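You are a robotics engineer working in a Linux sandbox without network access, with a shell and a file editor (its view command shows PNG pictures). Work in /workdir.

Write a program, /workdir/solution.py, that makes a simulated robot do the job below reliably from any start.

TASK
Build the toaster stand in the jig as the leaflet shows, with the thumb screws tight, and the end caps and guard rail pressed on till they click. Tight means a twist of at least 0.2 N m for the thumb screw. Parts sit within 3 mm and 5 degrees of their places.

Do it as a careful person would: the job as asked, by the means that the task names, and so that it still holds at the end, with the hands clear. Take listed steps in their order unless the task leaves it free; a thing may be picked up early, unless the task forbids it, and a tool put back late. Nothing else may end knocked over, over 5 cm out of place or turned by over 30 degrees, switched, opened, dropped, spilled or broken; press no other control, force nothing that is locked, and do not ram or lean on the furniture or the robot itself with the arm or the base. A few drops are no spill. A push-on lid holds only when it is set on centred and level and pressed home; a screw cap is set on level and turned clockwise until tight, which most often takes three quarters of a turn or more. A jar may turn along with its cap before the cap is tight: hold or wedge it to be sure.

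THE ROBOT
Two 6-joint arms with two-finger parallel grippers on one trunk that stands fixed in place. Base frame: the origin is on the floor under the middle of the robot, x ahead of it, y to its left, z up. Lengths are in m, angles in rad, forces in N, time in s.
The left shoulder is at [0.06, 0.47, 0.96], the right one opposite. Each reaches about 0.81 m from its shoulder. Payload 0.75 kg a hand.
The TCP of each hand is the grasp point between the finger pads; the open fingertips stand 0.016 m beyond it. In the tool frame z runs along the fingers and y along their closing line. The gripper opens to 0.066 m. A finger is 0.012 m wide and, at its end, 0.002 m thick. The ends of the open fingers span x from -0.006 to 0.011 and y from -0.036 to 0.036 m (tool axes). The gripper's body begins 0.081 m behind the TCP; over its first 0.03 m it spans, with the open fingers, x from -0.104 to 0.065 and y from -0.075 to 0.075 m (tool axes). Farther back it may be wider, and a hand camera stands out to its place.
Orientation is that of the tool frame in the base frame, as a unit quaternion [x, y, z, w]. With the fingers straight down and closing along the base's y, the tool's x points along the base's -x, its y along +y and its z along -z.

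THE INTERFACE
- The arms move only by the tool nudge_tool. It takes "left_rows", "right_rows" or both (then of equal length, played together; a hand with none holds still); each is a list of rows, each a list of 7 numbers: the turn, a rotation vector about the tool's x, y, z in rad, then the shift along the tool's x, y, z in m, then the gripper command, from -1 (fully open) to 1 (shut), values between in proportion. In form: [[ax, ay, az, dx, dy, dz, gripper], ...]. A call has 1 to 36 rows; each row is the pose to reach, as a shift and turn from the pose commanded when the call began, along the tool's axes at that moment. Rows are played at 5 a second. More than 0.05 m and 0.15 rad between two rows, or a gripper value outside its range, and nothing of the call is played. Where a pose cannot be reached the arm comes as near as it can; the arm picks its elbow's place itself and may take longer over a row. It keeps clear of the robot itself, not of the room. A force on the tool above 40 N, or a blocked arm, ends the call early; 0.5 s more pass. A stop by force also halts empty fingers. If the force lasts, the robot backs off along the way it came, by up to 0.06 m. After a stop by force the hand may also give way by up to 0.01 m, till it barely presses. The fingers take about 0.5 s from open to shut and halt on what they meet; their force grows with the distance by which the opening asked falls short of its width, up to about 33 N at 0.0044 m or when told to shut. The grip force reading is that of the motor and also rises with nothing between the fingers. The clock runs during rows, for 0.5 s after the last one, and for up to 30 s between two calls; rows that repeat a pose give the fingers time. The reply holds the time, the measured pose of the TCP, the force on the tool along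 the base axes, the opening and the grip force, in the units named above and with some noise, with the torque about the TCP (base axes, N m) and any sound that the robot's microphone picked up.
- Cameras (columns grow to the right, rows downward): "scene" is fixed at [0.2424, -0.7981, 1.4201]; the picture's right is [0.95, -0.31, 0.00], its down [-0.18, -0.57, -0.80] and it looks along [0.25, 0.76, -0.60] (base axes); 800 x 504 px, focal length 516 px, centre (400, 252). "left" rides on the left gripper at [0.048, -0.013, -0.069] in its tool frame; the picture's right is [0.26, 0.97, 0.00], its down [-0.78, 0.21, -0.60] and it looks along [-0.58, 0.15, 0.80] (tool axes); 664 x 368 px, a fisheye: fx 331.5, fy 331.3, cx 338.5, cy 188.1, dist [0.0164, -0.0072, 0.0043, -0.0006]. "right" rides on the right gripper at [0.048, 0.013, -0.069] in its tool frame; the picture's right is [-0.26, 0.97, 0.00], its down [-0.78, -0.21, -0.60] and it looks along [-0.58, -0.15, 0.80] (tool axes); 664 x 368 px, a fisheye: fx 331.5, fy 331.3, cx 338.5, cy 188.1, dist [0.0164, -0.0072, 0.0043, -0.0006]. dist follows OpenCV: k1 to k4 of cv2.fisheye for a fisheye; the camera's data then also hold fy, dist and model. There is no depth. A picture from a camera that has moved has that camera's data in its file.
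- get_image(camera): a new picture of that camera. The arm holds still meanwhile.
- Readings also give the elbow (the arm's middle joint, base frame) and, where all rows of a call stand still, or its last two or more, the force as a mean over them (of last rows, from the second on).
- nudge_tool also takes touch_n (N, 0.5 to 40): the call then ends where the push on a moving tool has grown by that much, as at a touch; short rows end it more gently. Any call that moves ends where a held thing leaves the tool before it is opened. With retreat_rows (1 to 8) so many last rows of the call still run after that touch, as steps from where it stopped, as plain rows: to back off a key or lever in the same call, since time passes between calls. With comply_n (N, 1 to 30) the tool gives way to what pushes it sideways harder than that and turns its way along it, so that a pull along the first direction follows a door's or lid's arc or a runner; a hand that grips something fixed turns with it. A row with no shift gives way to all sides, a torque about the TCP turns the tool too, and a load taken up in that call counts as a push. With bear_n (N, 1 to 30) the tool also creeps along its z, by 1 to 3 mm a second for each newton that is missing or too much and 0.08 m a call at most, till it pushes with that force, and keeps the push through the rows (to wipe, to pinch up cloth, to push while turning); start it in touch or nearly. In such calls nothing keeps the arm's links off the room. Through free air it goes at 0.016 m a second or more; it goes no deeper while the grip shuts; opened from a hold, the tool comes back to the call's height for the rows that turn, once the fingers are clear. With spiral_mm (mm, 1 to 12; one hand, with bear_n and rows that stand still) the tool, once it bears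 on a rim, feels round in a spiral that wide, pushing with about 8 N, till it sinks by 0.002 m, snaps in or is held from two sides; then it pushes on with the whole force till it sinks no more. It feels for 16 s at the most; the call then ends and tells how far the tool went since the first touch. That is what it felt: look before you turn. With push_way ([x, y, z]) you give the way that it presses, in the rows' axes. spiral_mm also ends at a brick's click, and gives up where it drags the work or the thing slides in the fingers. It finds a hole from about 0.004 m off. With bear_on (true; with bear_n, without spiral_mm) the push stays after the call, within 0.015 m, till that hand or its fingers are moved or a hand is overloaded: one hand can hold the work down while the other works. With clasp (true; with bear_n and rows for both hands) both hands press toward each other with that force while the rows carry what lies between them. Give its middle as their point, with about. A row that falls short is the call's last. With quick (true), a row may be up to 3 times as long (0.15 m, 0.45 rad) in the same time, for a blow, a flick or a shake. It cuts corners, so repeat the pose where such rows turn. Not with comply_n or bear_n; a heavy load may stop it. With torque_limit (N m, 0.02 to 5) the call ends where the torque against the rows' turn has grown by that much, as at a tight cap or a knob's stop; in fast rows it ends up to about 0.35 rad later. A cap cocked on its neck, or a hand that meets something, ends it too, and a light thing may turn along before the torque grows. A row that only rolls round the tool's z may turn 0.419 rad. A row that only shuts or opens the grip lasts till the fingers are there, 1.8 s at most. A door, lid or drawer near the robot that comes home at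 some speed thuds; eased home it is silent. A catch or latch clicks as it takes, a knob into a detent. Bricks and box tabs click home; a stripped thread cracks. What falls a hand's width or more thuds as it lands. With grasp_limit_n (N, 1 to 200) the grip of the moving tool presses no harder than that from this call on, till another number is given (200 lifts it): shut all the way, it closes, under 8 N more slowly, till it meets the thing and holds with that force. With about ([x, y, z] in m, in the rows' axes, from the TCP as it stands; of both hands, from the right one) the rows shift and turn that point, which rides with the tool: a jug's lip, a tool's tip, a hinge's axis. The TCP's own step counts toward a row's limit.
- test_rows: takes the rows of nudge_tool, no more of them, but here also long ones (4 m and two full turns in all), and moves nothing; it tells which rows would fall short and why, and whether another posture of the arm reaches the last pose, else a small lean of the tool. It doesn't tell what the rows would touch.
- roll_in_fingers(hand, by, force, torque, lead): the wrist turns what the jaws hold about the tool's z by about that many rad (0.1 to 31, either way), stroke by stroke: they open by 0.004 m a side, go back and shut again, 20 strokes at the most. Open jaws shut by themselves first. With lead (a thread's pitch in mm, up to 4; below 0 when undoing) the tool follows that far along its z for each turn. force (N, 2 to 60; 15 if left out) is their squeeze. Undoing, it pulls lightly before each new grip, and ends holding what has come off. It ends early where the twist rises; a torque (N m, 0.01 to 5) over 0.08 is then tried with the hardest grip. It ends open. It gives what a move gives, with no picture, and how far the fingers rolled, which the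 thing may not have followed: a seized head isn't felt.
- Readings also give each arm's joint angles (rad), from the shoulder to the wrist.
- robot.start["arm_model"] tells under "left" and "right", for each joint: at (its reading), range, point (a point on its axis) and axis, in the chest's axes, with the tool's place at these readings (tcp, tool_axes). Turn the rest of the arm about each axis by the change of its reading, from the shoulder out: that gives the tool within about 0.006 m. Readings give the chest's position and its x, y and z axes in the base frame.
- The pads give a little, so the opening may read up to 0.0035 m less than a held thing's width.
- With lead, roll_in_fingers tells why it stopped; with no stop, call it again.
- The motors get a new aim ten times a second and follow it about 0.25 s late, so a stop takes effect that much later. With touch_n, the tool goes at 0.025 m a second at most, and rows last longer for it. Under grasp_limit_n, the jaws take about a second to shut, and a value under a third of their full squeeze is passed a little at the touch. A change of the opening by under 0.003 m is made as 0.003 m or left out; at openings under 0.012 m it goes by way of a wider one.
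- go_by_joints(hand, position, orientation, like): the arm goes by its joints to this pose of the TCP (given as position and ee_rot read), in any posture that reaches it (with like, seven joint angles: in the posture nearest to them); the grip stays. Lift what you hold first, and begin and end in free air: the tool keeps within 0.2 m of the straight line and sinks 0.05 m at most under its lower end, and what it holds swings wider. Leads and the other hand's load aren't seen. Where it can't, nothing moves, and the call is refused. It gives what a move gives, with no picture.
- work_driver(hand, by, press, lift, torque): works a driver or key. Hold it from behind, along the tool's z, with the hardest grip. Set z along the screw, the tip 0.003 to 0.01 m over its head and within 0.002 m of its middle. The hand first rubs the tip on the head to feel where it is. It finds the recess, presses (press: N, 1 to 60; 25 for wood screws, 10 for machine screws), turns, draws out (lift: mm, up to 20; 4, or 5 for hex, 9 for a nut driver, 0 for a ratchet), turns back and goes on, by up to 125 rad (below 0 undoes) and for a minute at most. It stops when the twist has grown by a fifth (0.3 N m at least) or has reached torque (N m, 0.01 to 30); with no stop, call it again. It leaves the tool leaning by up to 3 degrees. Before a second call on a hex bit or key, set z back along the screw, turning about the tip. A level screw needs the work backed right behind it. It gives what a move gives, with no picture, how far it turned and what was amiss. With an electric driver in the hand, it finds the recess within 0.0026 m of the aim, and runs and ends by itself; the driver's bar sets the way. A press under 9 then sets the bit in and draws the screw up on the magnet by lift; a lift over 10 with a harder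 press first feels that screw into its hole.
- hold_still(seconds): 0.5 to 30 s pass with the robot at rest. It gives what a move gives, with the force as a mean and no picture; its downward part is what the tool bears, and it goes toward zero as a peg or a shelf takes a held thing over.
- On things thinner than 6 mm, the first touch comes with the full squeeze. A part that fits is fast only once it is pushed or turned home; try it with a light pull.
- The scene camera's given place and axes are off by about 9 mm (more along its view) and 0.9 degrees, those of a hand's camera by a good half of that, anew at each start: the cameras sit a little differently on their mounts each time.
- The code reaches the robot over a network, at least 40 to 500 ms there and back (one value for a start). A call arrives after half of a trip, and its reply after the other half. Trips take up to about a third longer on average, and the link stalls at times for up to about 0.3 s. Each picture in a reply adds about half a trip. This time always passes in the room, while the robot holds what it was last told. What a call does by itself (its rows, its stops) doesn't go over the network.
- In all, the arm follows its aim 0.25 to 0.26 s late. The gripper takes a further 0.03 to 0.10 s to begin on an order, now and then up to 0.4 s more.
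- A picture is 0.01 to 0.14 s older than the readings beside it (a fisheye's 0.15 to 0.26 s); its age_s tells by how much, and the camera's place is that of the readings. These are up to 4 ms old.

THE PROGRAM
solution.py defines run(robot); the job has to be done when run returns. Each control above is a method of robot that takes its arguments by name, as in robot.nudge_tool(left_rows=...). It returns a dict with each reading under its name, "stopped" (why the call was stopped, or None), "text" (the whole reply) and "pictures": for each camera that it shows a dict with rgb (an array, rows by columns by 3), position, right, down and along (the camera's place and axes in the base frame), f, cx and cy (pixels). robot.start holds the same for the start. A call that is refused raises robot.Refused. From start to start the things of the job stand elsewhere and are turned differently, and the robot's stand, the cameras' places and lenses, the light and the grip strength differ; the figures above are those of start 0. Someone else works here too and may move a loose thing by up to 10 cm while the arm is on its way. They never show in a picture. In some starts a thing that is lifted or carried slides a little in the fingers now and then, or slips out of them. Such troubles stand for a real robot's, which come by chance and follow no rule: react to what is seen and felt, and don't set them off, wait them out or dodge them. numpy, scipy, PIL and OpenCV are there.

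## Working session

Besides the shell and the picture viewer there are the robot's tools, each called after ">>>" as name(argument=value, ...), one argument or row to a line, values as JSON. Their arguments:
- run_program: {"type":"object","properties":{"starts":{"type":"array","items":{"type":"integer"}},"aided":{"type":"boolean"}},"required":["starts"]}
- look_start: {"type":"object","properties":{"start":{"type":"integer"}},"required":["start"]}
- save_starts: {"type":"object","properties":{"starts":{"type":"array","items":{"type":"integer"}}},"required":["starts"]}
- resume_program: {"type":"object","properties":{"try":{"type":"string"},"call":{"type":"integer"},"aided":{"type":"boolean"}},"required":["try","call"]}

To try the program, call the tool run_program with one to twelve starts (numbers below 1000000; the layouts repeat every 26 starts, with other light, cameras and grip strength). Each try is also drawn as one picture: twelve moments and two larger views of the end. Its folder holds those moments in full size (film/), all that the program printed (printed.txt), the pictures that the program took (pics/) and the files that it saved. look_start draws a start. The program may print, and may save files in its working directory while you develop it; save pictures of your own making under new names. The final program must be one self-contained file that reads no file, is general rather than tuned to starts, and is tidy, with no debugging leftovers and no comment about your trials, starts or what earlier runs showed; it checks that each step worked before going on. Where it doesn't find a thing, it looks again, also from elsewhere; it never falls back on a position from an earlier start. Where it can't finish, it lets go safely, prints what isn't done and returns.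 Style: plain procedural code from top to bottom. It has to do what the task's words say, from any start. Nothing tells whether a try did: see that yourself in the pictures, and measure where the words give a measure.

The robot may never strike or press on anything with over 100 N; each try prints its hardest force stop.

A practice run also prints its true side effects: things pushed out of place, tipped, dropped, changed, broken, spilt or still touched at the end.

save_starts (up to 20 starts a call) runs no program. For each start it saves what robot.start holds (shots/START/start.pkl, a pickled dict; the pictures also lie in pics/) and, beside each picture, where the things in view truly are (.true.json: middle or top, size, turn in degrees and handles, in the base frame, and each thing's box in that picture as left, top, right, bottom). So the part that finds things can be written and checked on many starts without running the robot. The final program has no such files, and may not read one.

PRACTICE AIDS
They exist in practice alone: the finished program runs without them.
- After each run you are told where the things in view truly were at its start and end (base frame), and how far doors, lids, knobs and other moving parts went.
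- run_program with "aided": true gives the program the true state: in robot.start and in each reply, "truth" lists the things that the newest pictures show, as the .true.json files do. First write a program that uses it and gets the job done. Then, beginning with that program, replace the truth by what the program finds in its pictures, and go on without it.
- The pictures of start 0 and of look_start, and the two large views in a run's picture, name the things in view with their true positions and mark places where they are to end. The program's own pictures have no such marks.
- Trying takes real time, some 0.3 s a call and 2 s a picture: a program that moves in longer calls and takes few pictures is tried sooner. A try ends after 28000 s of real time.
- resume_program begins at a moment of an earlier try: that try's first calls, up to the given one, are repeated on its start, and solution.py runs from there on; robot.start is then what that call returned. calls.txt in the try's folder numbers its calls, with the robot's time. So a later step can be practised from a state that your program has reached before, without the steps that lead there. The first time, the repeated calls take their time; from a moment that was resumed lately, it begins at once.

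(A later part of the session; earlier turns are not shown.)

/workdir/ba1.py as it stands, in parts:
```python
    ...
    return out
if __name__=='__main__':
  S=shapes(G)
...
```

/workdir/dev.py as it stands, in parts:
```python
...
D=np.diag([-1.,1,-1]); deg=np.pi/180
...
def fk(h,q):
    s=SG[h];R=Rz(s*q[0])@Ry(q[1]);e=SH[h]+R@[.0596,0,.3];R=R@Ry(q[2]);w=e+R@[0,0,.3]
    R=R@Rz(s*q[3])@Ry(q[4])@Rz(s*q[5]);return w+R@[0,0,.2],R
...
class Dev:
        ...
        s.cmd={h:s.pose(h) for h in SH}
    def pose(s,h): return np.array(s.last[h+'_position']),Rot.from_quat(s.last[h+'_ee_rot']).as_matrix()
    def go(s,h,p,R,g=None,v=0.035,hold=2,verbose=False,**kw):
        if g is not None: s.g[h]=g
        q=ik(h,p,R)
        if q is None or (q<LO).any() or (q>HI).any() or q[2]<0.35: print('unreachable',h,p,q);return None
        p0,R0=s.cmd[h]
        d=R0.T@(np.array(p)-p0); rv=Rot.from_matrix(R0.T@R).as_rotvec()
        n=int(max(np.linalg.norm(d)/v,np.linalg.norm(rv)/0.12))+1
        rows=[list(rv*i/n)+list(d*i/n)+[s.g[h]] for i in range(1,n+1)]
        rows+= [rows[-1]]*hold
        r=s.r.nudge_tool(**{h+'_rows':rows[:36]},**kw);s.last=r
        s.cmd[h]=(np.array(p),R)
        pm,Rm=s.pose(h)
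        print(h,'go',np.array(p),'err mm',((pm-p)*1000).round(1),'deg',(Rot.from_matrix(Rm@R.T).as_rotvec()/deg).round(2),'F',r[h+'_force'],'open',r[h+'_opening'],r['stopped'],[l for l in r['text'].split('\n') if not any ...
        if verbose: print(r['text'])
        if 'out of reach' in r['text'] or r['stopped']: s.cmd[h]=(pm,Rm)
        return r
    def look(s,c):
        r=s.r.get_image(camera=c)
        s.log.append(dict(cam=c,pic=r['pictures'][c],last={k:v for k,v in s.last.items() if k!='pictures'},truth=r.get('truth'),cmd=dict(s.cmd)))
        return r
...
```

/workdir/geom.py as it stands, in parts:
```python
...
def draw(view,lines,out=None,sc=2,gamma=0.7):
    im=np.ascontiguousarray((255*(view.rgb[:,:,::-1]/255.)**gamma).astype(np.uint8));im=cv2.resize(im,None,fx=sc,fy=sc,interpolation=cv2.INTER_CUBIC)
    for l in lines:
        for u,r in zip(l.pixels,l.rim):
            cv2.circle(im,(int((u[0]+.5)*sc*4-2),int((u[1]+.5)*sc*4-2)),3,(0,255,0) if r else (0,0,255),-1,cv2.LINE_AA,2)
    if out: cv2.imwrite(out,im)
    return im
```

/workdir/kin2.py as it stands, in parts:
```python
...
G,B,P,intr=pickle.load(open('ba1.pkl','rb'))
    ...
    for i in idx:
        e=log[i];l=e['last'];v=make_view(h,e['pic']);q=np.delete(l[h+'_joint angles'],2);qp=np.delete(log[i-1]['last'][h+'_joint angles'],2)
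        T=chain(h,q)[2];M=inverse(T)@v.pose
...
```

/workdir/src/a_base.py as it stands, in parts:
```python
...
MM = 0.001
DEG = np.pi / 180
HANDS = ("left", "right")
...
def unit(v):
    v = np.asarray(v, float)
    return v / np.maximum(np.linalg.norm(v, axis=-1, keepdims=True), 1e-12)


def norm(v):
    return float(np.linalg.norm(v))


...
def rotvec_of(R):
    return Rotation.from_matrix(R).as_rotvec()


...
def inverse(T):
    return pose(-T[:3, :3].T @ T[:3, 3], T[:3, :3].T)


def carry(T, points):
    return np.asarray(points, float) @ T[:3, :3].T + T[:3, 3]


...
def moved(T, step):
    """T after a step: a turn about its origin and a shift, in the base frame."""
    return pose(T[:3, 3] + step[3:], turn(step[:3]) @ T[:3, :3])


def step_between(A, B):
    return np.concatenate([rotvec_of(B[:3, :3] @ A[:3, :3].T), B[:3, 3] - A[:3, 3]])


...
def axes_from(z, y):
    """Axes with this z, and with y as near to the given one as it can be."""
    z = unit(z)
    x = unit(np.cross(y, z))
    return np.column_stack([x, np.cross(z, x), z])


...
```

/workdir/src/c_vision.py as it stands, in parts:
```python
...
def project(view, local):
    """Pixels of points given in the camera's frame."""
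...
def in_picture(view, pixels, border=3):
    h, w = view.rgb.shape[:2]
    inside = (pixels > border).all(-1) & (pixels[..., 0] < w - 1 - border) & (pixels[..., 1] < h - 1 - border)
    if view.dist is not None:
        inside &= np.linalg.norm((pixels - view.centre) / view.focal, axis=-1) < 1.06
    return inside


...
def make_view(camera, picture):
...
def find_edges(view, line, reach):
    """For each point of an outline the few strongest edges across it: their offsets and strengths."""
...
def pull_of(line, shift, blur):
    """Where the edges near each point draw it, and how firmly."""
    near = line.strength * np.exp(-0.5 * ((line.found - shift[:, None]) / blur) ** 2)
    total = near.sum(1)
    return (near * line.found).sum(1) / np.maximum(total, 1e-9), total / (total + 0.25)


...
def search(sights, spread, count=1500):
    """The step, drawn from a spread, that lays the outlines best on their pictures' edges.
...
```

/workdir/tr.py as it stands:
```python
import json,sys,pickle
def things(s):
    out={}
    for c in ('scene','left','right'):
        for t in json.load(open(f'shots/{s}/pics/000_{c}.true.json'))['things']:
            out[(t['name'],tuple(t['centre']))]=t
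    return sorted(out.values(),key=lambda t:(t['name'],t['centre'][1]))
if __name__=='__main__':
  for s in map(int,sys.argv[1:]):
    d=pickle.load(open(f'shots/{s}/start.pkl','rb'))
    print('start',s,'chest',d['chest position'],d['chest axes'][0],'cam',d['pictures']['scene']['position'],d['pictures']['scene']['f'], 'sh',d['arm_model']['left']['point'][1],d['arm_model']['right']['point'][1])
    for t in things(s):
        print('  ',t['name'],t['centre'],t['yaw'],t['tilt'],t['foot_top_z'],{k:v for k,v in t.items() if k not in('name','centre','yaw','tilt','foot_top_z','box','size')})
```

View /workdir/v/c.png

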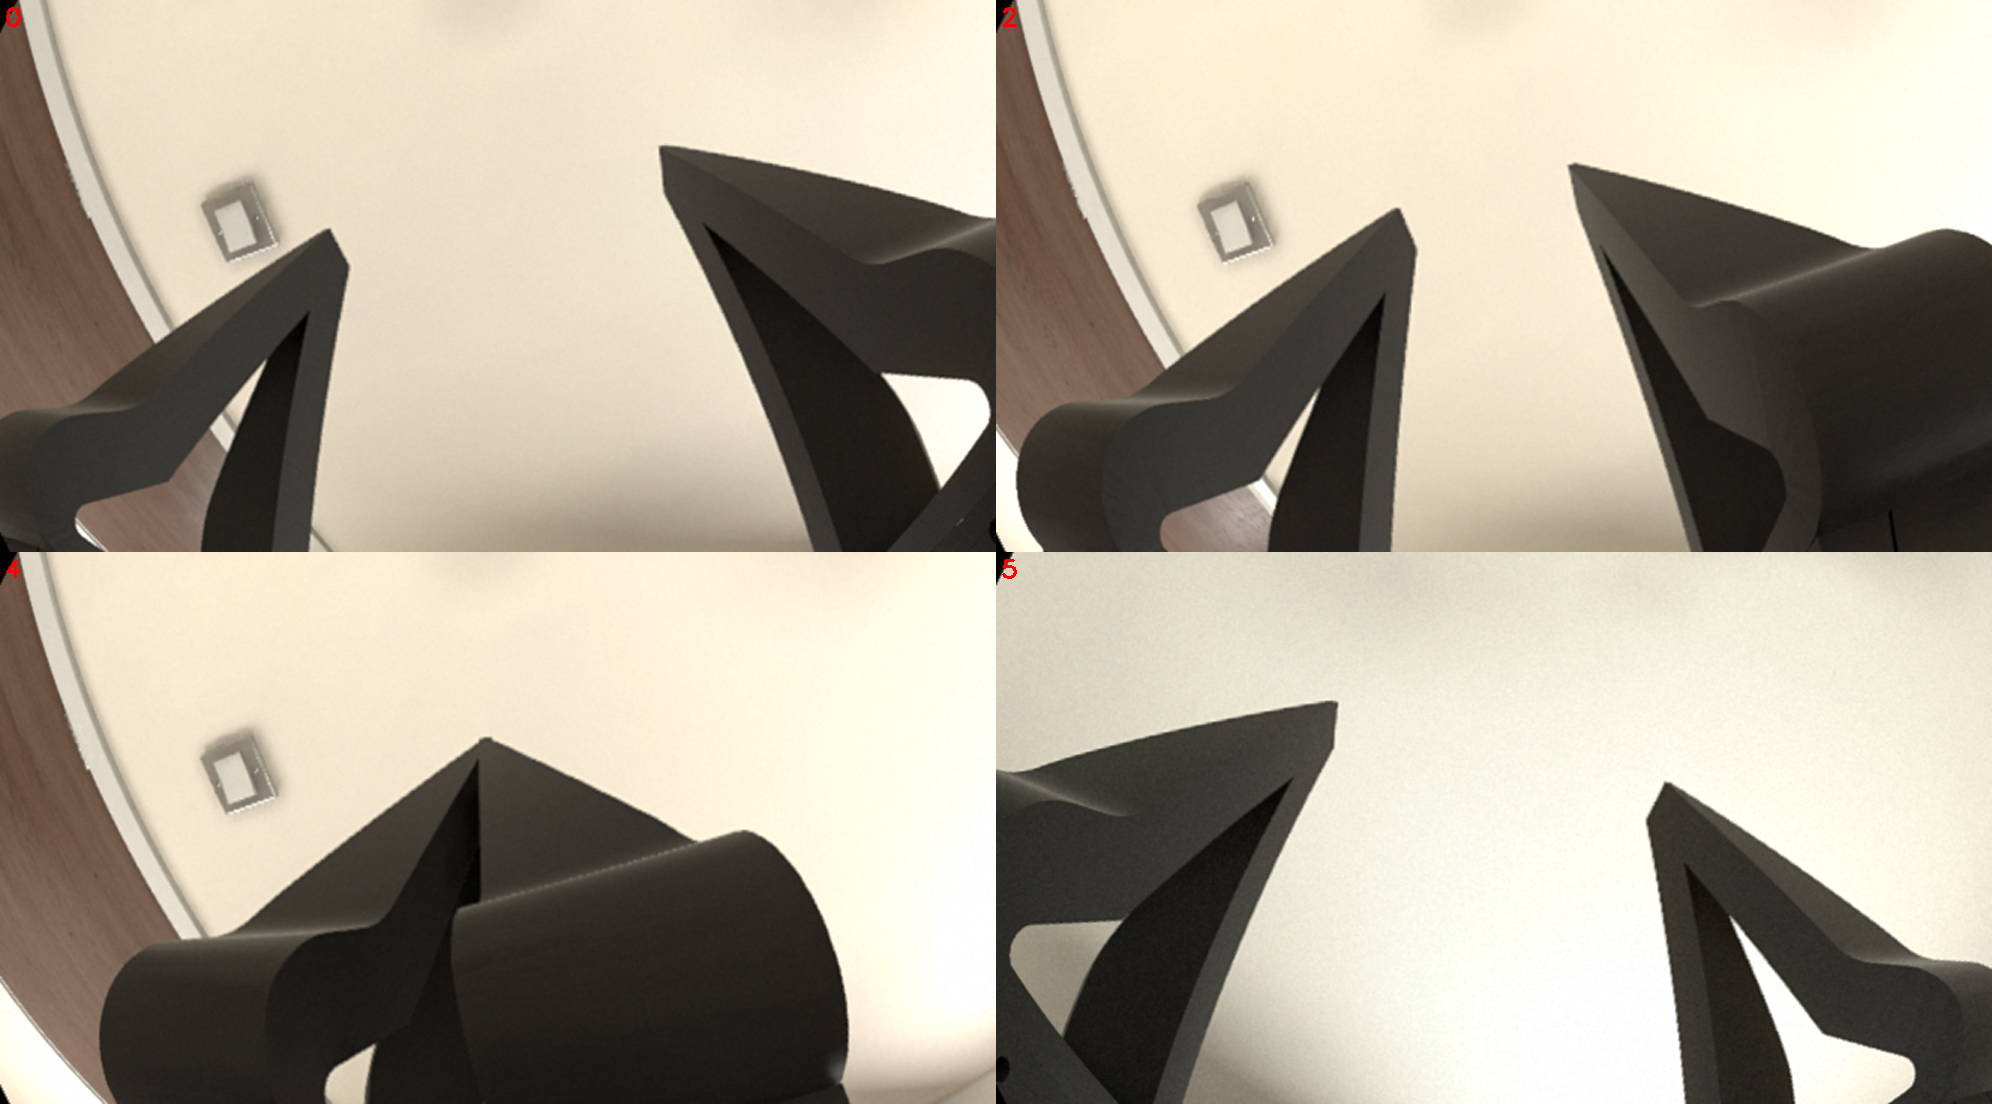

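```bash
cd /workdir; cat > fing.py <<'E'
from geom import *
import pickle
from dev import fk
np.set_printoptions(precision=2,suppress=True,linewidth=200)
V=dict(A=(8,0,16),Ao=(8,1.5,16),B=(-1,0,16),C=(19,4,-36),Co=(20,19,-36),D=(-18,4,-45),N=(4,1,-2),K=(11,4,-40),E=(-13,4,-45))
names=list(V);V=np.array([V[k] for k in names],float)
segs=[('Ao','Co',.05,.85),('A','B',.15,.85),('B','D',.03,.9),('A','C',.1,.85),('N','K',.1,.9),('N','E',.1,.8),('C','Co',.2,.8)]
items=[]
def add(h,pic,l,key):
    v=make_view(h,pic);T=pose(l[h+'_position'],fk(h,np.delete(l[h+'_joint angles'],2))[1]);v.pose=inverse(T)@v.pose;items.append(Record(v=v,op=l[h+'_opening'],key=key,h=h))
log=pickle.load(open('runs/006_start13/log.pkl','rb'))
for i in (0,1,2,3,5,6,7,8): add(log[i]['cam'],log[i]['pic'],log[i]['last'],(log[i]['cam'],13))
for s in range(28):
    d=pickle.load(open(f'shots/{s}/start.pkl','rb'))
    for h in HANDS:
        if s!=13: add(h,d['pictures'][h],d,(h,s))
for h in HANDS:
    Ms=[it.v.pose for it in items[8:] if it.h==h];d=np.array([step_between(Ms[0],M) for M in Ms]);M0=moved(Ms[0],np.median(d,0))
    print(h,'given mount',M0[:3,3]/MM,M0[:3,:3].T*1000,d.std(0)[:3]/DEG,d.std(0)[3:]/MM)
    for it in items:
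        if it.h==h: it.M0=M0
keys=sorted({it.key for it in items});mount={k:np.zeros(6) for k in keys}
def pix(it,V,m,k=1):
    out=[];tan=[]
    C=moved(it.M0,m)
    for s in(1,-1):
        for a,b,t0,t1 in segs:
            a,b=V[names.index(a)],V[names.index(b)];n=int(norm(b-a)/1.5)+3
            t=np.linspace(t0,t1,n)[:,None]
            for dst,tt in((out,t),(tan,t+.01)):
                p=(a+tt*(b-a))*MM;p[:,1]=s*(p[:,1]+it.op/2*k);dst.append(project(it.v,carry(inverse(C),p)))
    return np.vstack(out),np.vstack(tan)
if __name__=='__main__':
  clicks={0:dict(A=[(329,229),(662,146)],B=[(349,267),(665,192)],N=[(308,309),(706,223)],C=[(135,408),(872,263)],K=[(168,481),(882,373)]),
   2:dict(A=[(1398-996,208),(1570-996,164)],B=[(1417-996,249),(1578-996,205)],N=[(1385-996,292),(1603-996,246)],C=[(1222-996,398),(1693-996,307)],K=[(1260-996,479),(1707-996,418)],Co=[(1135-996,398),(1868-996,247)])}
  from scipy.optimize import least_squares
  def res(x):
    W=x[6:].reshape(-1,3);m=np.r_[x[:3]*DEG,x[3:6]*MM];r=[]
    for i,c in clicks.items():
        it=items[i]
        for k,uv in c.items():
            for s,u in zip((-1,1),uv):
                p=W[names.index(k)]*MM;p=np.array([p[0],s*(p[1]+it.op/2),p[2]])
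                r+=list(project(it.v,carry(inverse(moved(it.M0,m)),p))-(np.array(u)/1.5-.17))
    return np.r_[r,x[:3]/.5,x[3:6]/5,((W-V)/10).ravel(),(W[0,2]-16)*3,(W[2,2]-16)*3]
  o=least_squares(res,np.r_[np.zeros(6),V.ravel()]);print(o.x[:6],dict(zip(names,o.x[6:].reshape(-1,3))),o.fun[:44])
E
python fing.py
```

```text
left given mount [ 47.24 -12.33 -69.26] [[ 257.02  966.41    0.62]
 [-775.25  206.56 -596.92]
 [-577.    152.94  802.3 ]] [0.07 0.06 0.05] [0.92 0.8  0.12]
right given mount [ 48.1   12.79 -68.94] [[-256.61  966.51    0.31]
 [-775.25 -205.64 -597.24]
 [-577.18 -153.5   802.06]] [0.05 0.05 0.05] [0.45 0.46 0.14]
[-0.05  0.01  0.48 -1.17  1.49  2.5 ] {'A': array([10.04, -0.03, 16.02]), 'Ao': array([ 8. ,  1.5, 16. ]), 'B': array([ 0.74, -0.33, 15.98]), 'C': array([ 20.33,   5.73, -38.04]), 'Co': array([ 19.75,  24.01, -35.4 ]), 'D': array([-18.,   4., -45.]), 'N': array([ 3.53,  1.78, -1.54]), 'K': array([ 11.29,   5.88, -42.35]), 'E': array([-13.,   4., -45.])} [-0.3   0.15  0.22 -0.45  0.04 -0.86  0.93 -1.03  0.5   1.77  0.34 -0.75 -0.36  0.38  0.75  0.45 -0.71  0.6  -2.93 -1.28  0.53 -0.1   0.    0.33  0.25 -1.2   0.17  2.6   0.33  0.57 -0.56 -1.44  0.71
 -1.4  -0.06  0.21 -0.99  1.26  1.07  0.32 -0.14 -0.82  0.13  0.59]
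```

```bash
cd /workdir; cat > t1.py <<'E'
from geom import *
import pickle
from dev import fk,ik
np.set_printoptions(precision=2,suppress=True,linewidth=200)
for run in ('005_start25','006_start13'):
  log=pickle.load(open(f'runs/{run}/log.pkl','rb'))
  for i,e in enumerate(log[:40]):
    h=e['cam']
    if h=='scene' or (run[2]=='6' and i>10): continue
    l=e['last'];v=make_view(h,e['pic']);q=np.delete(l[h+'_joint angles'],2);p,R=fk(h,q)
    Rq=Rotation.from_quat(l[h+'_ee_rot']).as_matrix()
    M=inverse(pose(l[h+'_position'],R))@v.pose
    s=-1 if h=='left' else 1
    R0=axes_from([-.57718,-.1535*s,.80206],[-.77525,-.2056*s,-.59724])
    Rt=v.pose[:3,:3]@R0.T
    print(i,h,'pos-fk',R.T@(l[h+'_position']-p)/MM,'rot',rotvec_of(R.T@Rq)/DEG,'M',M[:3,3]/MM,'camrot',rotvec_of(R.T@Rt)/DEG, 'Mc',Rt.T@(v.pose[:3,3]-l[h+'_position'])/MM)
E
python t1.py
```

```text
0 right pos-fk [-0.21 -0.71 -0.25] rot [ 0.19 -0.08  0.07] M [ 48.51  13.01 -69.42] camrot [0.07 0.05 0.03] Mc [ 48.57  12.9  -69.4 ]
1 right pos-fk [ 0.02 -0.55 -0.37] rot [-0.02 -0.04  0.13] M [ 48.43  12.96 -69.64] camrot [0.04 0.05 0.14] Mc [ 48.52  12.8  -69.61]
2 right pos-fk [-0.06  0.14 -0.3 ] rot [ 0.01 -0.05 -0.02] M [ 48.44  12.95 -69.49] camrot [0.   0.04 0.02] Mc [ 48.5   12.93 -69.45]
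3 right pos-fk [ 0.29  0.03 -0.37] rot [ 0.05 -0.05  0.07] M [ 49.04  12.43 -69.46] camrot [0.02 0.15 0.08] Mc [ 49.24  12.34 -69.34]
4 right pos-fk [ 0.13 -0.12 -0.02] rot [ 0.03 -0.01  0.03] M [ 48.4   12.6  -69.19] camrot [0.03 0.05 0.  ] Mc [ 48.46  12.56 -69.15]
5 right pos-fk [0.52 0.11 0.09] rot [ 0.02  0.07 -0.  ] M [ 48.66  12.79 -69.15] camrot [ 0.08  0.1  -0.03] Mc [ 48.78  12.72 -69.08]
6 right pos-fk [0.56 0.35 0.32] rot [ 0.05  0.12 -0.08] M [ 47.87  12.51 -68.86] camrot [ 0.02  0.11 -0.05] Mc [ 47.99  12.53 -68.77]
7 right pos-fk [0.12 0.35 0.18] rot [-0.09 -0.04  0.08] M [ 48.16  13.24 -68.88] camrot [-0.12  0.08  0.06] Mc [ 48.26  13.34 -68.79]
8 right pos-fk [-0.07  0.27  0.26] rot [ 0.02 -0.01  0.02] M [ 48.64  12.44 -69.03] camrot [ 0.03  0.06 -0.  ] Mc [ 48.72  12.4  -68.99]
9 right pos-fk [ 0.38 -0.46 -0.11] rot [0.05 0.   0.14] M [ 48.36  12.86 -69.09] camrot [0.   0.06 0.12] Mc [ 48.46  12.76 -69.03]
10 right pos-fk [-0.73 -0.02 -0.31] rot [-0.06 -0.09  0.02] M [ 48.66  12.46 -69.18] camrot [-0.02 -0.04  0.01] Mc [ 48.62  12.47 -69.2 ]
11 right pos-fk [-0.65 -0.35 -0.41] rot [-0.01 -0.12  0.02] M [ 48.55  13.41 -69.14] camrot [-0.03 -0.06  0.08] Mc [ 48.49  13.38 -69.18]
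12 right pos-fk [ 0.14 -0.3  -0.08] rot [-0.03 -0.    0.11] M [ 48.29  13.4  -69.03] camrot [-0.07  0.06  0.15] Mc [ 48.39  13.37 -68.97]
13 right pos-fk [-0.29  0.38 -0.3 ] rot [-0.06 -0.09  0.12] M [ 47.93  13.4  -69.07] camrot [-0.13  0.04  0.13] Mc [ 48.01  13.45 -69.01]
14 right pos-fk [-0.41  0.05  0.1 ] rot [ 0.   -0.01  0.06] M [ 48.69  12.75 -69.38] camrot [-0.01  0.09  0.05] Mc [ 48.81  12.72 -69.3 ]
15 right pos-fk [-0.32  0.04 -0.65] rot [-0.04 -0.23 -0.03] M [ 48.62  12.58 -68.75] camrot [-0.08 -0.09  0.02] Mc [ 48.51  12.66 -68.81]
16 right pos-fk [-0.24  0.19 -0.57] rot [-0.01 -0.15  0.08] M [ 48.61  12.59 -68.69] camrot [-0.02 -0.06  0.03] Mc [ 48.55  12.59 -68.73]
17 right pos-fk [-0.14  0.31  0.25] rot [-0.02 -0.02  0.03] M [ 48.31  12.55 -69.1 ] camrot [-0.03  0.04  0.01] Mc [ 48.36  12.58 -69.06]
18 right pos-fk [ 0.36 -0.24 -0.45] rot [-0.04 -0.    0.03] M [ 48.09  12.1  -68.89] camrot [0.04 0.   0.01] Mc [ 48.1   12.04 -68.89]
19 right pos-fk [ 0.2   0.28 -0.65] rot [-0.06 -0.05 -0.07] M [ 47.81  11.7  -68.94] camrot [-0.05 -0.08 -0.04] Mc [ 47.7  11.8 -69. ]
20 right pos-fk [ 0.01  0.2  -0.75] rot [-0.02  0.04  0.06] M [ 47.7   11.8  -68.69] camrot [ 0.03 -0.02  0.05] Mc [ 47.69  11.73 -68.72]
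21 right pos-fk [-0.66 -0.3  -0.27] rot [-0.01 -0.03  0.16] M [ 47.96  12.28 -68.65] camrot [ 0.1  -0.07  0.14] Mc [ 47.91  12.03 -68.72]
22 right pos-fk [ 0.08 -0.17 -0.48] rot [-0.13  0.01 -0.05] M [ 48.02  12.22 -69.03] camrot [-0.03  0.01 -0.02] Mc [ 48.03  12.28 -69.01]
23 right pos-fk [-0.34  0.22 -0.39] rot [-0.03 -0.08  0.14] M [ 48.21  12.14 -68.54] camrot [ 0.03 -0.03  0.08] Mc [ 48.19  12.03 -68.58]
24 right pos-fk [ 0.03  0.31 -0.22] rot [-0.1  -0.01  0.1 ] M [ 48.37  12.61 -69.06] camrot [-0.07  0.05  0.06] Mc [ 48.44  12.65 -69.  ]
25 right pos-fk [-0.24  0.07 -0.4 ] rot [ 0.12 -0.05 -0.02] M [ 48.51  12.48 -68.83] camrot [0.04 0.01 0.02] Mc [ 48.53  12.42 -68.83]
26 left pos-fk [-0.19 -0.26 -0.18] rot [-0.   -0.09 -0.08] M [ 47.93 -11.1  -69.31] camrot [0.09 0.   0.02] Mc [ 47.93 -11.22 -69.29]
27 left pos-fk [ 0.11 -0.14 -0.28] rot [-0.07  0.05  0.12] M [ 48.24 -11.31 -69.17] camrot [-0.02  0.07  0.09] Mc [ 48.31 -11.37 -69.12]
28 left pos-fk [0.53 0.1  0.36] rot [-0.07  0.1  -0.01] M [ 47.74 -11.59 -69.51] camrot [-0.04  0.16  0.07] Mc [ 47.92 -11.6  -69.39]
29 left pos-fk [0.07 0.04 0.12] rot [ 0.05  0.01 -0.05] M [ 46.29 -12.23 -69.47] camrot [ 0.01  0.09 -0.  ] Mc [ 46.4  -12.24 -69.4 ]
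30 left pos-fk [ 0.09  0.42 -0.2 ] rot [-0.07 -0.07  0.13] M [ 46.62 -12.4  -68.82] camrot [-0.04  0.04  0.08] Mc [ 46.65 -12.43 -68.79]
31 left pos-fk [0.4  0.23 0.19] rot [-0.04  0.04 -0.06] M [ 47.82 -11.33 -69.16] camrot [-0.03  0.13  0.  ] Mc [ 47.98 -11.29 -69.06]
32 left pos-fk [-0.5   0.17 -0.06] rot [ 0.01  0.07 -0.13] M [ 47.9  -11.29 -69.38] camrot [ 0.06  0.07 -0.07] Mc [ 48.  -11.3 -69.3]
33 left pos-fk [ 0.39 -0.09  0.07] rot [ 0.15  0.01 -0.1 ] M [ 49.13 -12.57 -69.  ] camrot [ 0.16  0.07 -0.  ] Mc [ 49.21 -12.77 -68.9 ]
34 left pos-fk [-0.2  -0.33 -0.49] rot [-0.07 -0.12 -0.04] M [ 49.23 -11.95 -68.88] camrot [ 0.05 -0.04  0.08] Mc [ 49.16 -12.09 -68.9 ]
35 left pos-fk [-0.06 -0.02 -0.57] rot [ 0.1  -0.06 -0.05] M [ 49.27 -12.03 -69.23] camrot [ 0.12 -0.03  0.02] Mc [ 49.22 -12.2  -69.24]
36 left pos-fk [ 0.56 -0.1  -0.2 ] rot [ 0.08  0.01 -0.06] M [ 47.62 -11.51 -69.13] camrot [0.08 0.08 0.04] Mc [ 47.7  -11.64 -69.04]
37 left pos-fk [-0.34 -0.27 -0.31] rot [ 0.01 -0.13 -0.02] M [ 47.95 -11.11 -69.22] camrot [0.12 0.02 0.02] Mc [ 47.97 -11.28 -69.18]
38 left pos-fk [-0.25 -0.43 -0.66] rot [ 0.11 -0.01 -0.08] M [ 49.11 -11.97 -69.74] camrot [ 0.1  -0.06  0.05] Mc [ 49.03 -12.14 -69.77]
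39 left pos-fk [-0.2   0.29 -0.67] rot [-0.01 -0.09  0.03] M [ 48.59 -11.38 -69.26] camrot [ 0.06 -0.04  0.01] Mc [ 48.54 -11.46 -69.28]
0 right pos-fk [ 0.37 -0.43 -0.06] rot [ 0.05  0.02 -0.04] M [ 48.3   12.35 -69.99] camrot [ 0.13  0.06 -0.04] Mc [ 48.36  12.22 -69.96]
1 right pos-fk [ 0.34 -0.38 -0.08] rot [ 0.02  0.04 -0.01] M [ 48.03  12.35 -69.85] camrot [ 0.12  0.08 -0.05] Mc [ 48.11  12.25 -69.81]
2 right pos-fk [ 0.46 -0.34 -0.04] rot [0.04 0.08 0.07] M [ 48.25  12.54 -69.88] camrot [0.13 0.07 0.04] Mc [ 48.35  12.35 -69.85]
3 right pos-fk [ 0.78 -0.61  0.04] rot [ 0.13 -0.03  0.02] M [ 48.4   12.64 -69.73] camrot [ 0.13  0.07 -0.09] Mc [ 48.46  12.55 -69.71]
4 right pos-fk [ 0.04 -0.76 -0.44] rot [-0.02 -0.04  0.01] M [ 48.29  12.87 -69.69] camrot [ 0.12  0.02 -0.02] Mc [ 48.32  12.74 -69.7 ]
5 left pos-fk [-0.01  0.41 -0.16] rot [ 0.05  0.02 -0.04] M [ 47.99 -11.27 -69.44] camrot [ 0.11  0.03 -0.06] Mc [ 48.04 -11.36 -69.39]
6 left pos-fk [ 0.71  0.4  -0.01] rot [0.04 0.04 0.01] M [ 47.97 -11.24 -69.5 ] camrot [ 0.11  0.12 -0.02] Mc [ 48.12 -11.36 -69.38]
7 left pos-fk [ 0.54  0.37 -0.12] rot [-0.05 -0.01  0.07] M [ 48.   -11.25 -69.27] camrot [0.13 0.1  0.06] Mc [ 48.11 -11.45 -69.16]
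8 left pos-fk [-0.62  0.28 -0.39] rot [ 0.03  0.   -0.03] M [ 48.02 -11.03 -69.24] camrot [ 0.14 -0.01 -0.03] Mc [ 48.02 -11.17 -69.22]
9 left pos-fk [-0.33  0.3  -0.29] rot [ 0.04  0.01 -0.08] M [ 47.93 -10.97 -69.36] camrot [ 0.13  0.02 -0.  ] Mc [ 47.96 -11.12 -69.31]
10 left pos-fk [ 0.23  0.3  -0.07] rot [ 0.01 -0.09 -0.09] M [ 48.54 -12.98 -70.32] camrot [ 0.07 -0.04 -0.01] Mc [ 48.49 -13.06 -70.34]
```

```bash
cd /workdir; cat > fing2.py <<'E'
from fing import *
import fing
V=np.array([[10,0,16],[10,2,16],[.8,0,16],[20.3,5.7,-38],[19.8,24,-35.4],[-15,6,-45],[3.5,1.8,-1.5],[11.3,5.9,-42.3],[-10,6,-45]],float)
for it in items:
    s=-1 if it.h=='left' else 1
    it.M0=pose(np.array([48,13*s,-69])*MM,axes_from([-.5771,-.1532*s,.8022],[-.7753,-.2061*s,-.5971]))
V0=V.copy();k=1.
def meas(it,V,m,k):
    u,t=pix(it,V,m,k);a=unit(t-u);n=np.column_stack([-a[:,1],a[:,0]]);ok=in_picture(it.v,u,6)
    return u,n,ok
def jac(it,V,m,k,u,n):
    Jm=np.stack([((pix(it,V,m+1e-6*e,k)[0]-u)*n).sum(1)/1e-6 for e in np.eye(6)],1);return Jm
# coarse search per key
for key in keys:
    S=[]
    for it in items:
        if it.key==key:
            u,n,ok=meas(it,V,np.zeros(6),1)
            mo=np.stack([(pix(it,V,1e-6*e)[0]-u)/1e-6 for e in np.eye(6)],-1)
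            S.append((it.v,Record(index=np.nonzero(ok)[0],pixels=u[ok],normal=n[ok],motion=mo[ok],rim=np.ones(ok.sum(),bool)),np.eye(6)))
    mount[key]=search(S,np.diag([(.6*DEG)**2]*3+[.003**2]*3),3000)
    for v,_,_ in S: v.maps={}
nV=V.size
for blur in (8,6,5,4,3,3,2,2,1.5,1,1):
    n=nV+1+6*len(keys);H=np.zeros((n,n));b=np.zeros(n);st=[]
    for it in items:
        m=mount[it.key];u,nn,ok=meas(it,V,m,k);J=np.zeros((len(u),n));o=nV+1+6*keys.index(it.key)
        J[:,o:o+6]=jac(it,V,m,k,u,nn)
        for j in range(nV):
            W=V.copy();W.flat[j]+=1e-6;uu=pix(it,W,m,k)[0]
            J[:,j]=((uu-u)*nn).sum(1)/1e-6
        J[:,nV]=((pix(it,V,m,k+1e-6)[0]-u)*nn).sum(1)/1e-6
        l=Record(pixels=u,normal=nn,tone=np.zeros(len(u)),rim=np.zeros(len(u),bool));find_edges(it.v,l,int(blur*2.5)+1);t,w=pull_of(l,np.zeros(len(u)),blur);w=w*ok/4
        H+=J.T@(J*w[:,None]);b+=J.T@(w*t);st.append((w.sum()*4/ok.sum(),np.sqrt((w*t*t).sum()/w.sum())))
    pv=np.full(V.shape,1/3.**2);pv[[0,1,2],2]=1e3;pv[[4,5,8],2]=10
    pr=np.r_[pv.ravel(),1/.02**2,([1/(.5*DEG)**2]*3+[1/.003**2]*3)*len(keys)]
    r=np.r_[(V0-V).ravel(),1-k,-np.concatenate([mount[q] for q in keys])]
    d=np.linalg.solve(H+np.diag(pr),b+pr*r);V+=d[:nV].reshape(-1,3);k+=d[nV]
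    for j,q in enumerate(keys): mount[q]=mount[q]+d[nV+1+6*j:][:6]
    print(blur,np.mean(st,0),k)
print(dict(zip(names,V)))
for h in HANDS:
    M=np.array([mount[q] for q in keys if q[0]==h])/([DEG]*3+[MM]*3);print(h,M.mean(0),M.std(0));print(M[[13,25]])
ims=[]
for it in [items[i] for i in (0,2,7,9,20,31)]:
    u,nn,ok=meas(it,V,mount[it.key],k);ims.append(draw(it.v,[Record(pixels=u[ok],rim=np.ones(ok.sum()))],sc=1.4))
cv2.imwrite('v/c.png',np.vstack([np.hstack(ims[i:i+2]) for i in range(0,len(ims),2)]))
pickle.dump((V,k,mount),open('fing.pkl','wb'))
E
time python fing2.py
```

```text
left given mount [ 47.24 -12.33 -69.26] [[ 257.02  966.41    0.62]
 [-775.25  206.56 -596.92]
 [-577.    152.94  802.3 ]] [0.07 0.06 0.05] [0.92 0.8  0.12]
right given mount [ 48.1   12.79 -68.94] [[-256.61  966.51    0.31]
 [-775.25 -205.64 -597.24]
 [-577.18 -153.5   802.06]] [0.05 0.05 0.05] [0.45 0.46 0.14]
8 [0.84 2.96] 0.9624460925676036
6 [0.83 1.94] 0.9623517504443905
5 [0.82 1.52] 0.9630433246363401
4 [0.81 1.22] 0.962140323273914
3 [0.79 0.95] 0.9627784507612338
3 [0.8  0.77] 0.9626806195500105
2 [0.77 0.64] 0.9672737329455516
2 [0.78 0.49] 0.9696053956640102
1.5 [0.76 0.4 ] 0.9721956012636948
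1 [0.74 0.34] 0.9743583140832165
1 [0.75 0.31] 0.9751057609926446
{'A': array([ 9.41,  0.12, 16.  ]), 'Ao': array([ 9.3,  2.1, 16. ]), 'B': array([-0.25,  0.02, 16.  ]), 'C': array([ 19.63,   5.76, -37.7 ]), 'Co': array([ 19.79,  23.92, -35.64]), 'D': array([-21.4 ,   5.72, -44.97]), 'N': array([ 3.3 ,  1.83, -1.56]), 'K': array([ 11.38,   5.83, -42.28]), 'E': array([-11.92,   5.86, -44.99])}
left [-0.07  0.01 -0.14  1.29  0.75  0.2 ] [0.31 0.24 0.3  3.75 3.12 4.31]
[[ 0.03  0.13 -0.19 -0.36  1.86  2.19]
 [ 0.43 -0.18 -0.27  0.08 -0.64  0.83]]
right [ 0.    0.03 -0.15 -0.88 -0.61  1.1 ] [0.37 0.41 0.34 4.3  3.21 3.96]
[[-0.33 -0.31  0.1  -1.35  0.72  3.14]
 [-0.11 -0.5  -0.04 -0.69 -1.64  0.33]]
real	0m38.843s
user	0m37.653s
sys	0m1.156s
```

View /workdir/v/c.png

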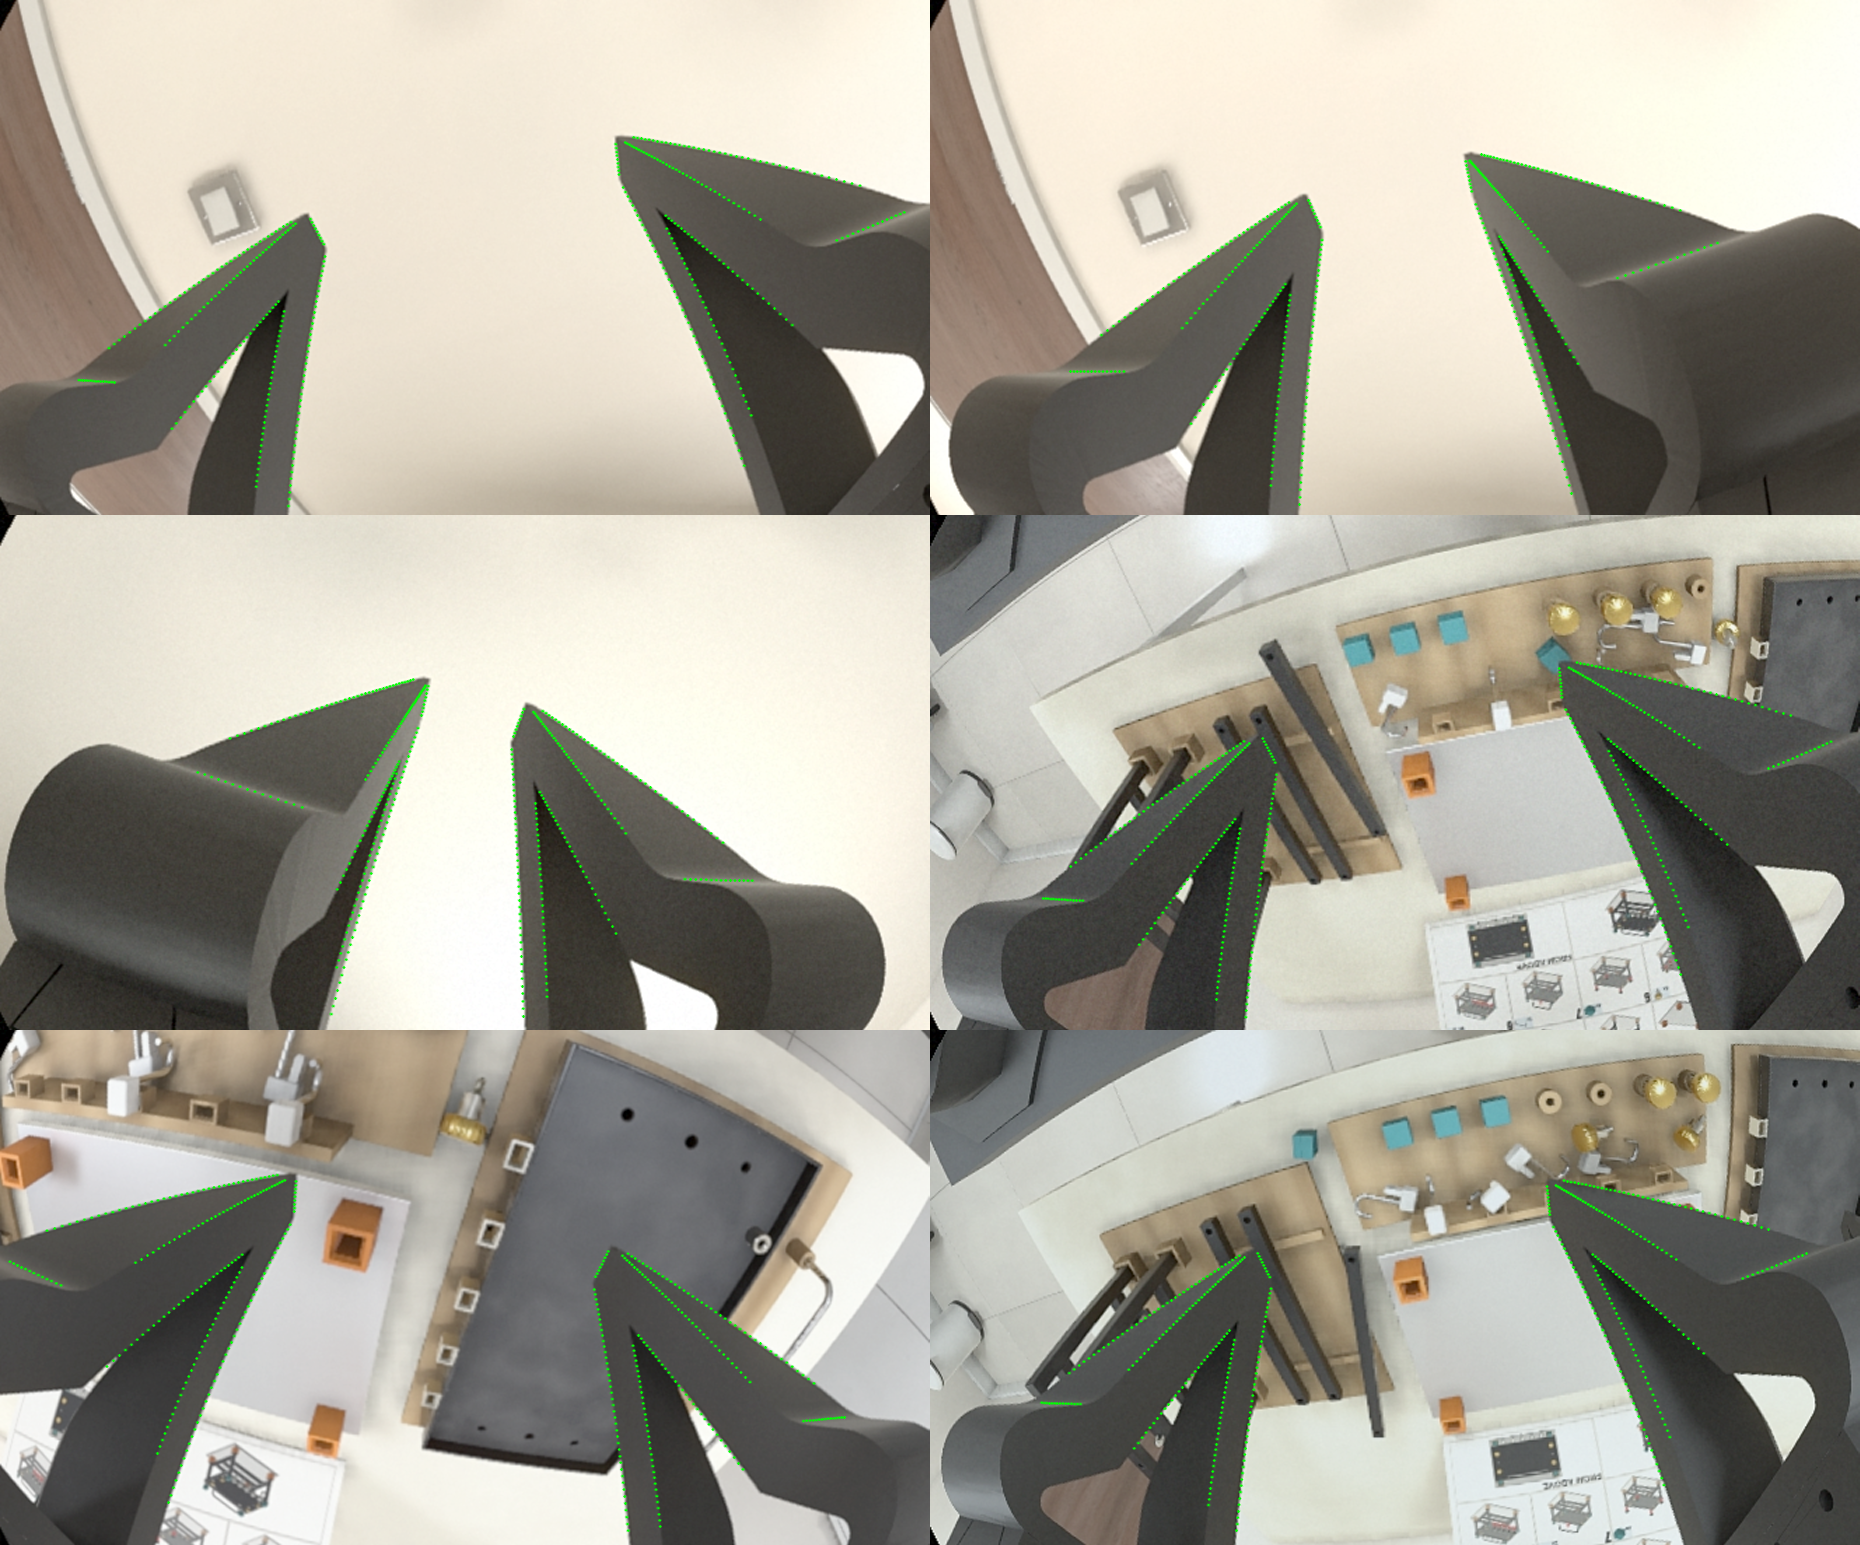

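```bash
cd /workdir
python - <<'E'
import pickle,cv2,numpy as np
log=pickle.load(open('runs/005_start25/log.pkl','rb'))
ims=[]
for i in (10,11,12,13,35,36,37,38):
    im=np.ascontiguousarray(log[i]['pic']['rgb'][:230,60:620,::-1]);im=cv2.resize(im,None,fx=1.7,fy=1.7,interpolation=cv2.INTER_CUBIC);cv2.putText(im,str(i),(5,25),0,.8,(0,0,255),2);ims.append(im)
cv2.imwrite('v/c.png',np.vstack([np.hstack(ims[i:i+2]) for i in range(0,len(ims),2)]))
E
python tr.py 25
```

```text
start 25 chest [0.0, -0.0001, 0.9599] [1.0, 0.0004, 0.0] cam [0.0991 0.1772 1.804 ] 656.4 sh [0.06, 0.47, 0.0] [0.06, -0.47, 0.0]
   assembly jig [0.553, -0.04, 0.764] -90.0 0 [0.74, 0.788] {}
   cross brace [0.444, -0.354, 0.764] -3.0 0 [0.757, 0.772] {}
   cross brace [0.447, -0.31, 0.764] -3.0 0 [0.757, 0.772] {}
   cross brace [0.449, -0.266, 0.764] -3.0 0 [0.757, 0.772] {}
   end cap [0.311, -0.072, 0.758] -90.0 0 [0.749, 0.767] {}
   guard rail [0.473, 0.415, 0.781] 0.0 0 [0.749, 0.813] {}
   side frame [0.437, -0.473, 0.851] 87.0 0 [0.749, 0.954] {}
   side frame [0.441, -0.408, 0.851] 87.0 0 [0.749, 0.954] {}
   steel shelf [0.473, 0.272, 0.77] 0.0 0 [0.761, 0.779] {}
   thumb screw [0.311, 0.067, 0.77] -90.0 0 [0.751, 0.79] {}
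   thumb screw [0.311, 0.113, 0.77] -90.0 0 [0.751, 0.79] {}
   utensil hook [0.368, -0.14, 0.784] -90.0 2 [0.755, 0.813] {}
   utensil hook [0.368, -0.09, 0.784] -90.0 2 [0.755, 0.813] {}
   utensil hook [0.368, -0.04, 0.784] -90.0 2 [0.755, 0.813] {}
   utensil hook [0.368, 0.01, 0.784] -90.0 2 [0.755, 0.813] {}
   utensil hook [0.373, 0.117, 0.754] -101.0 82 [0.743, 0.765] {}
```

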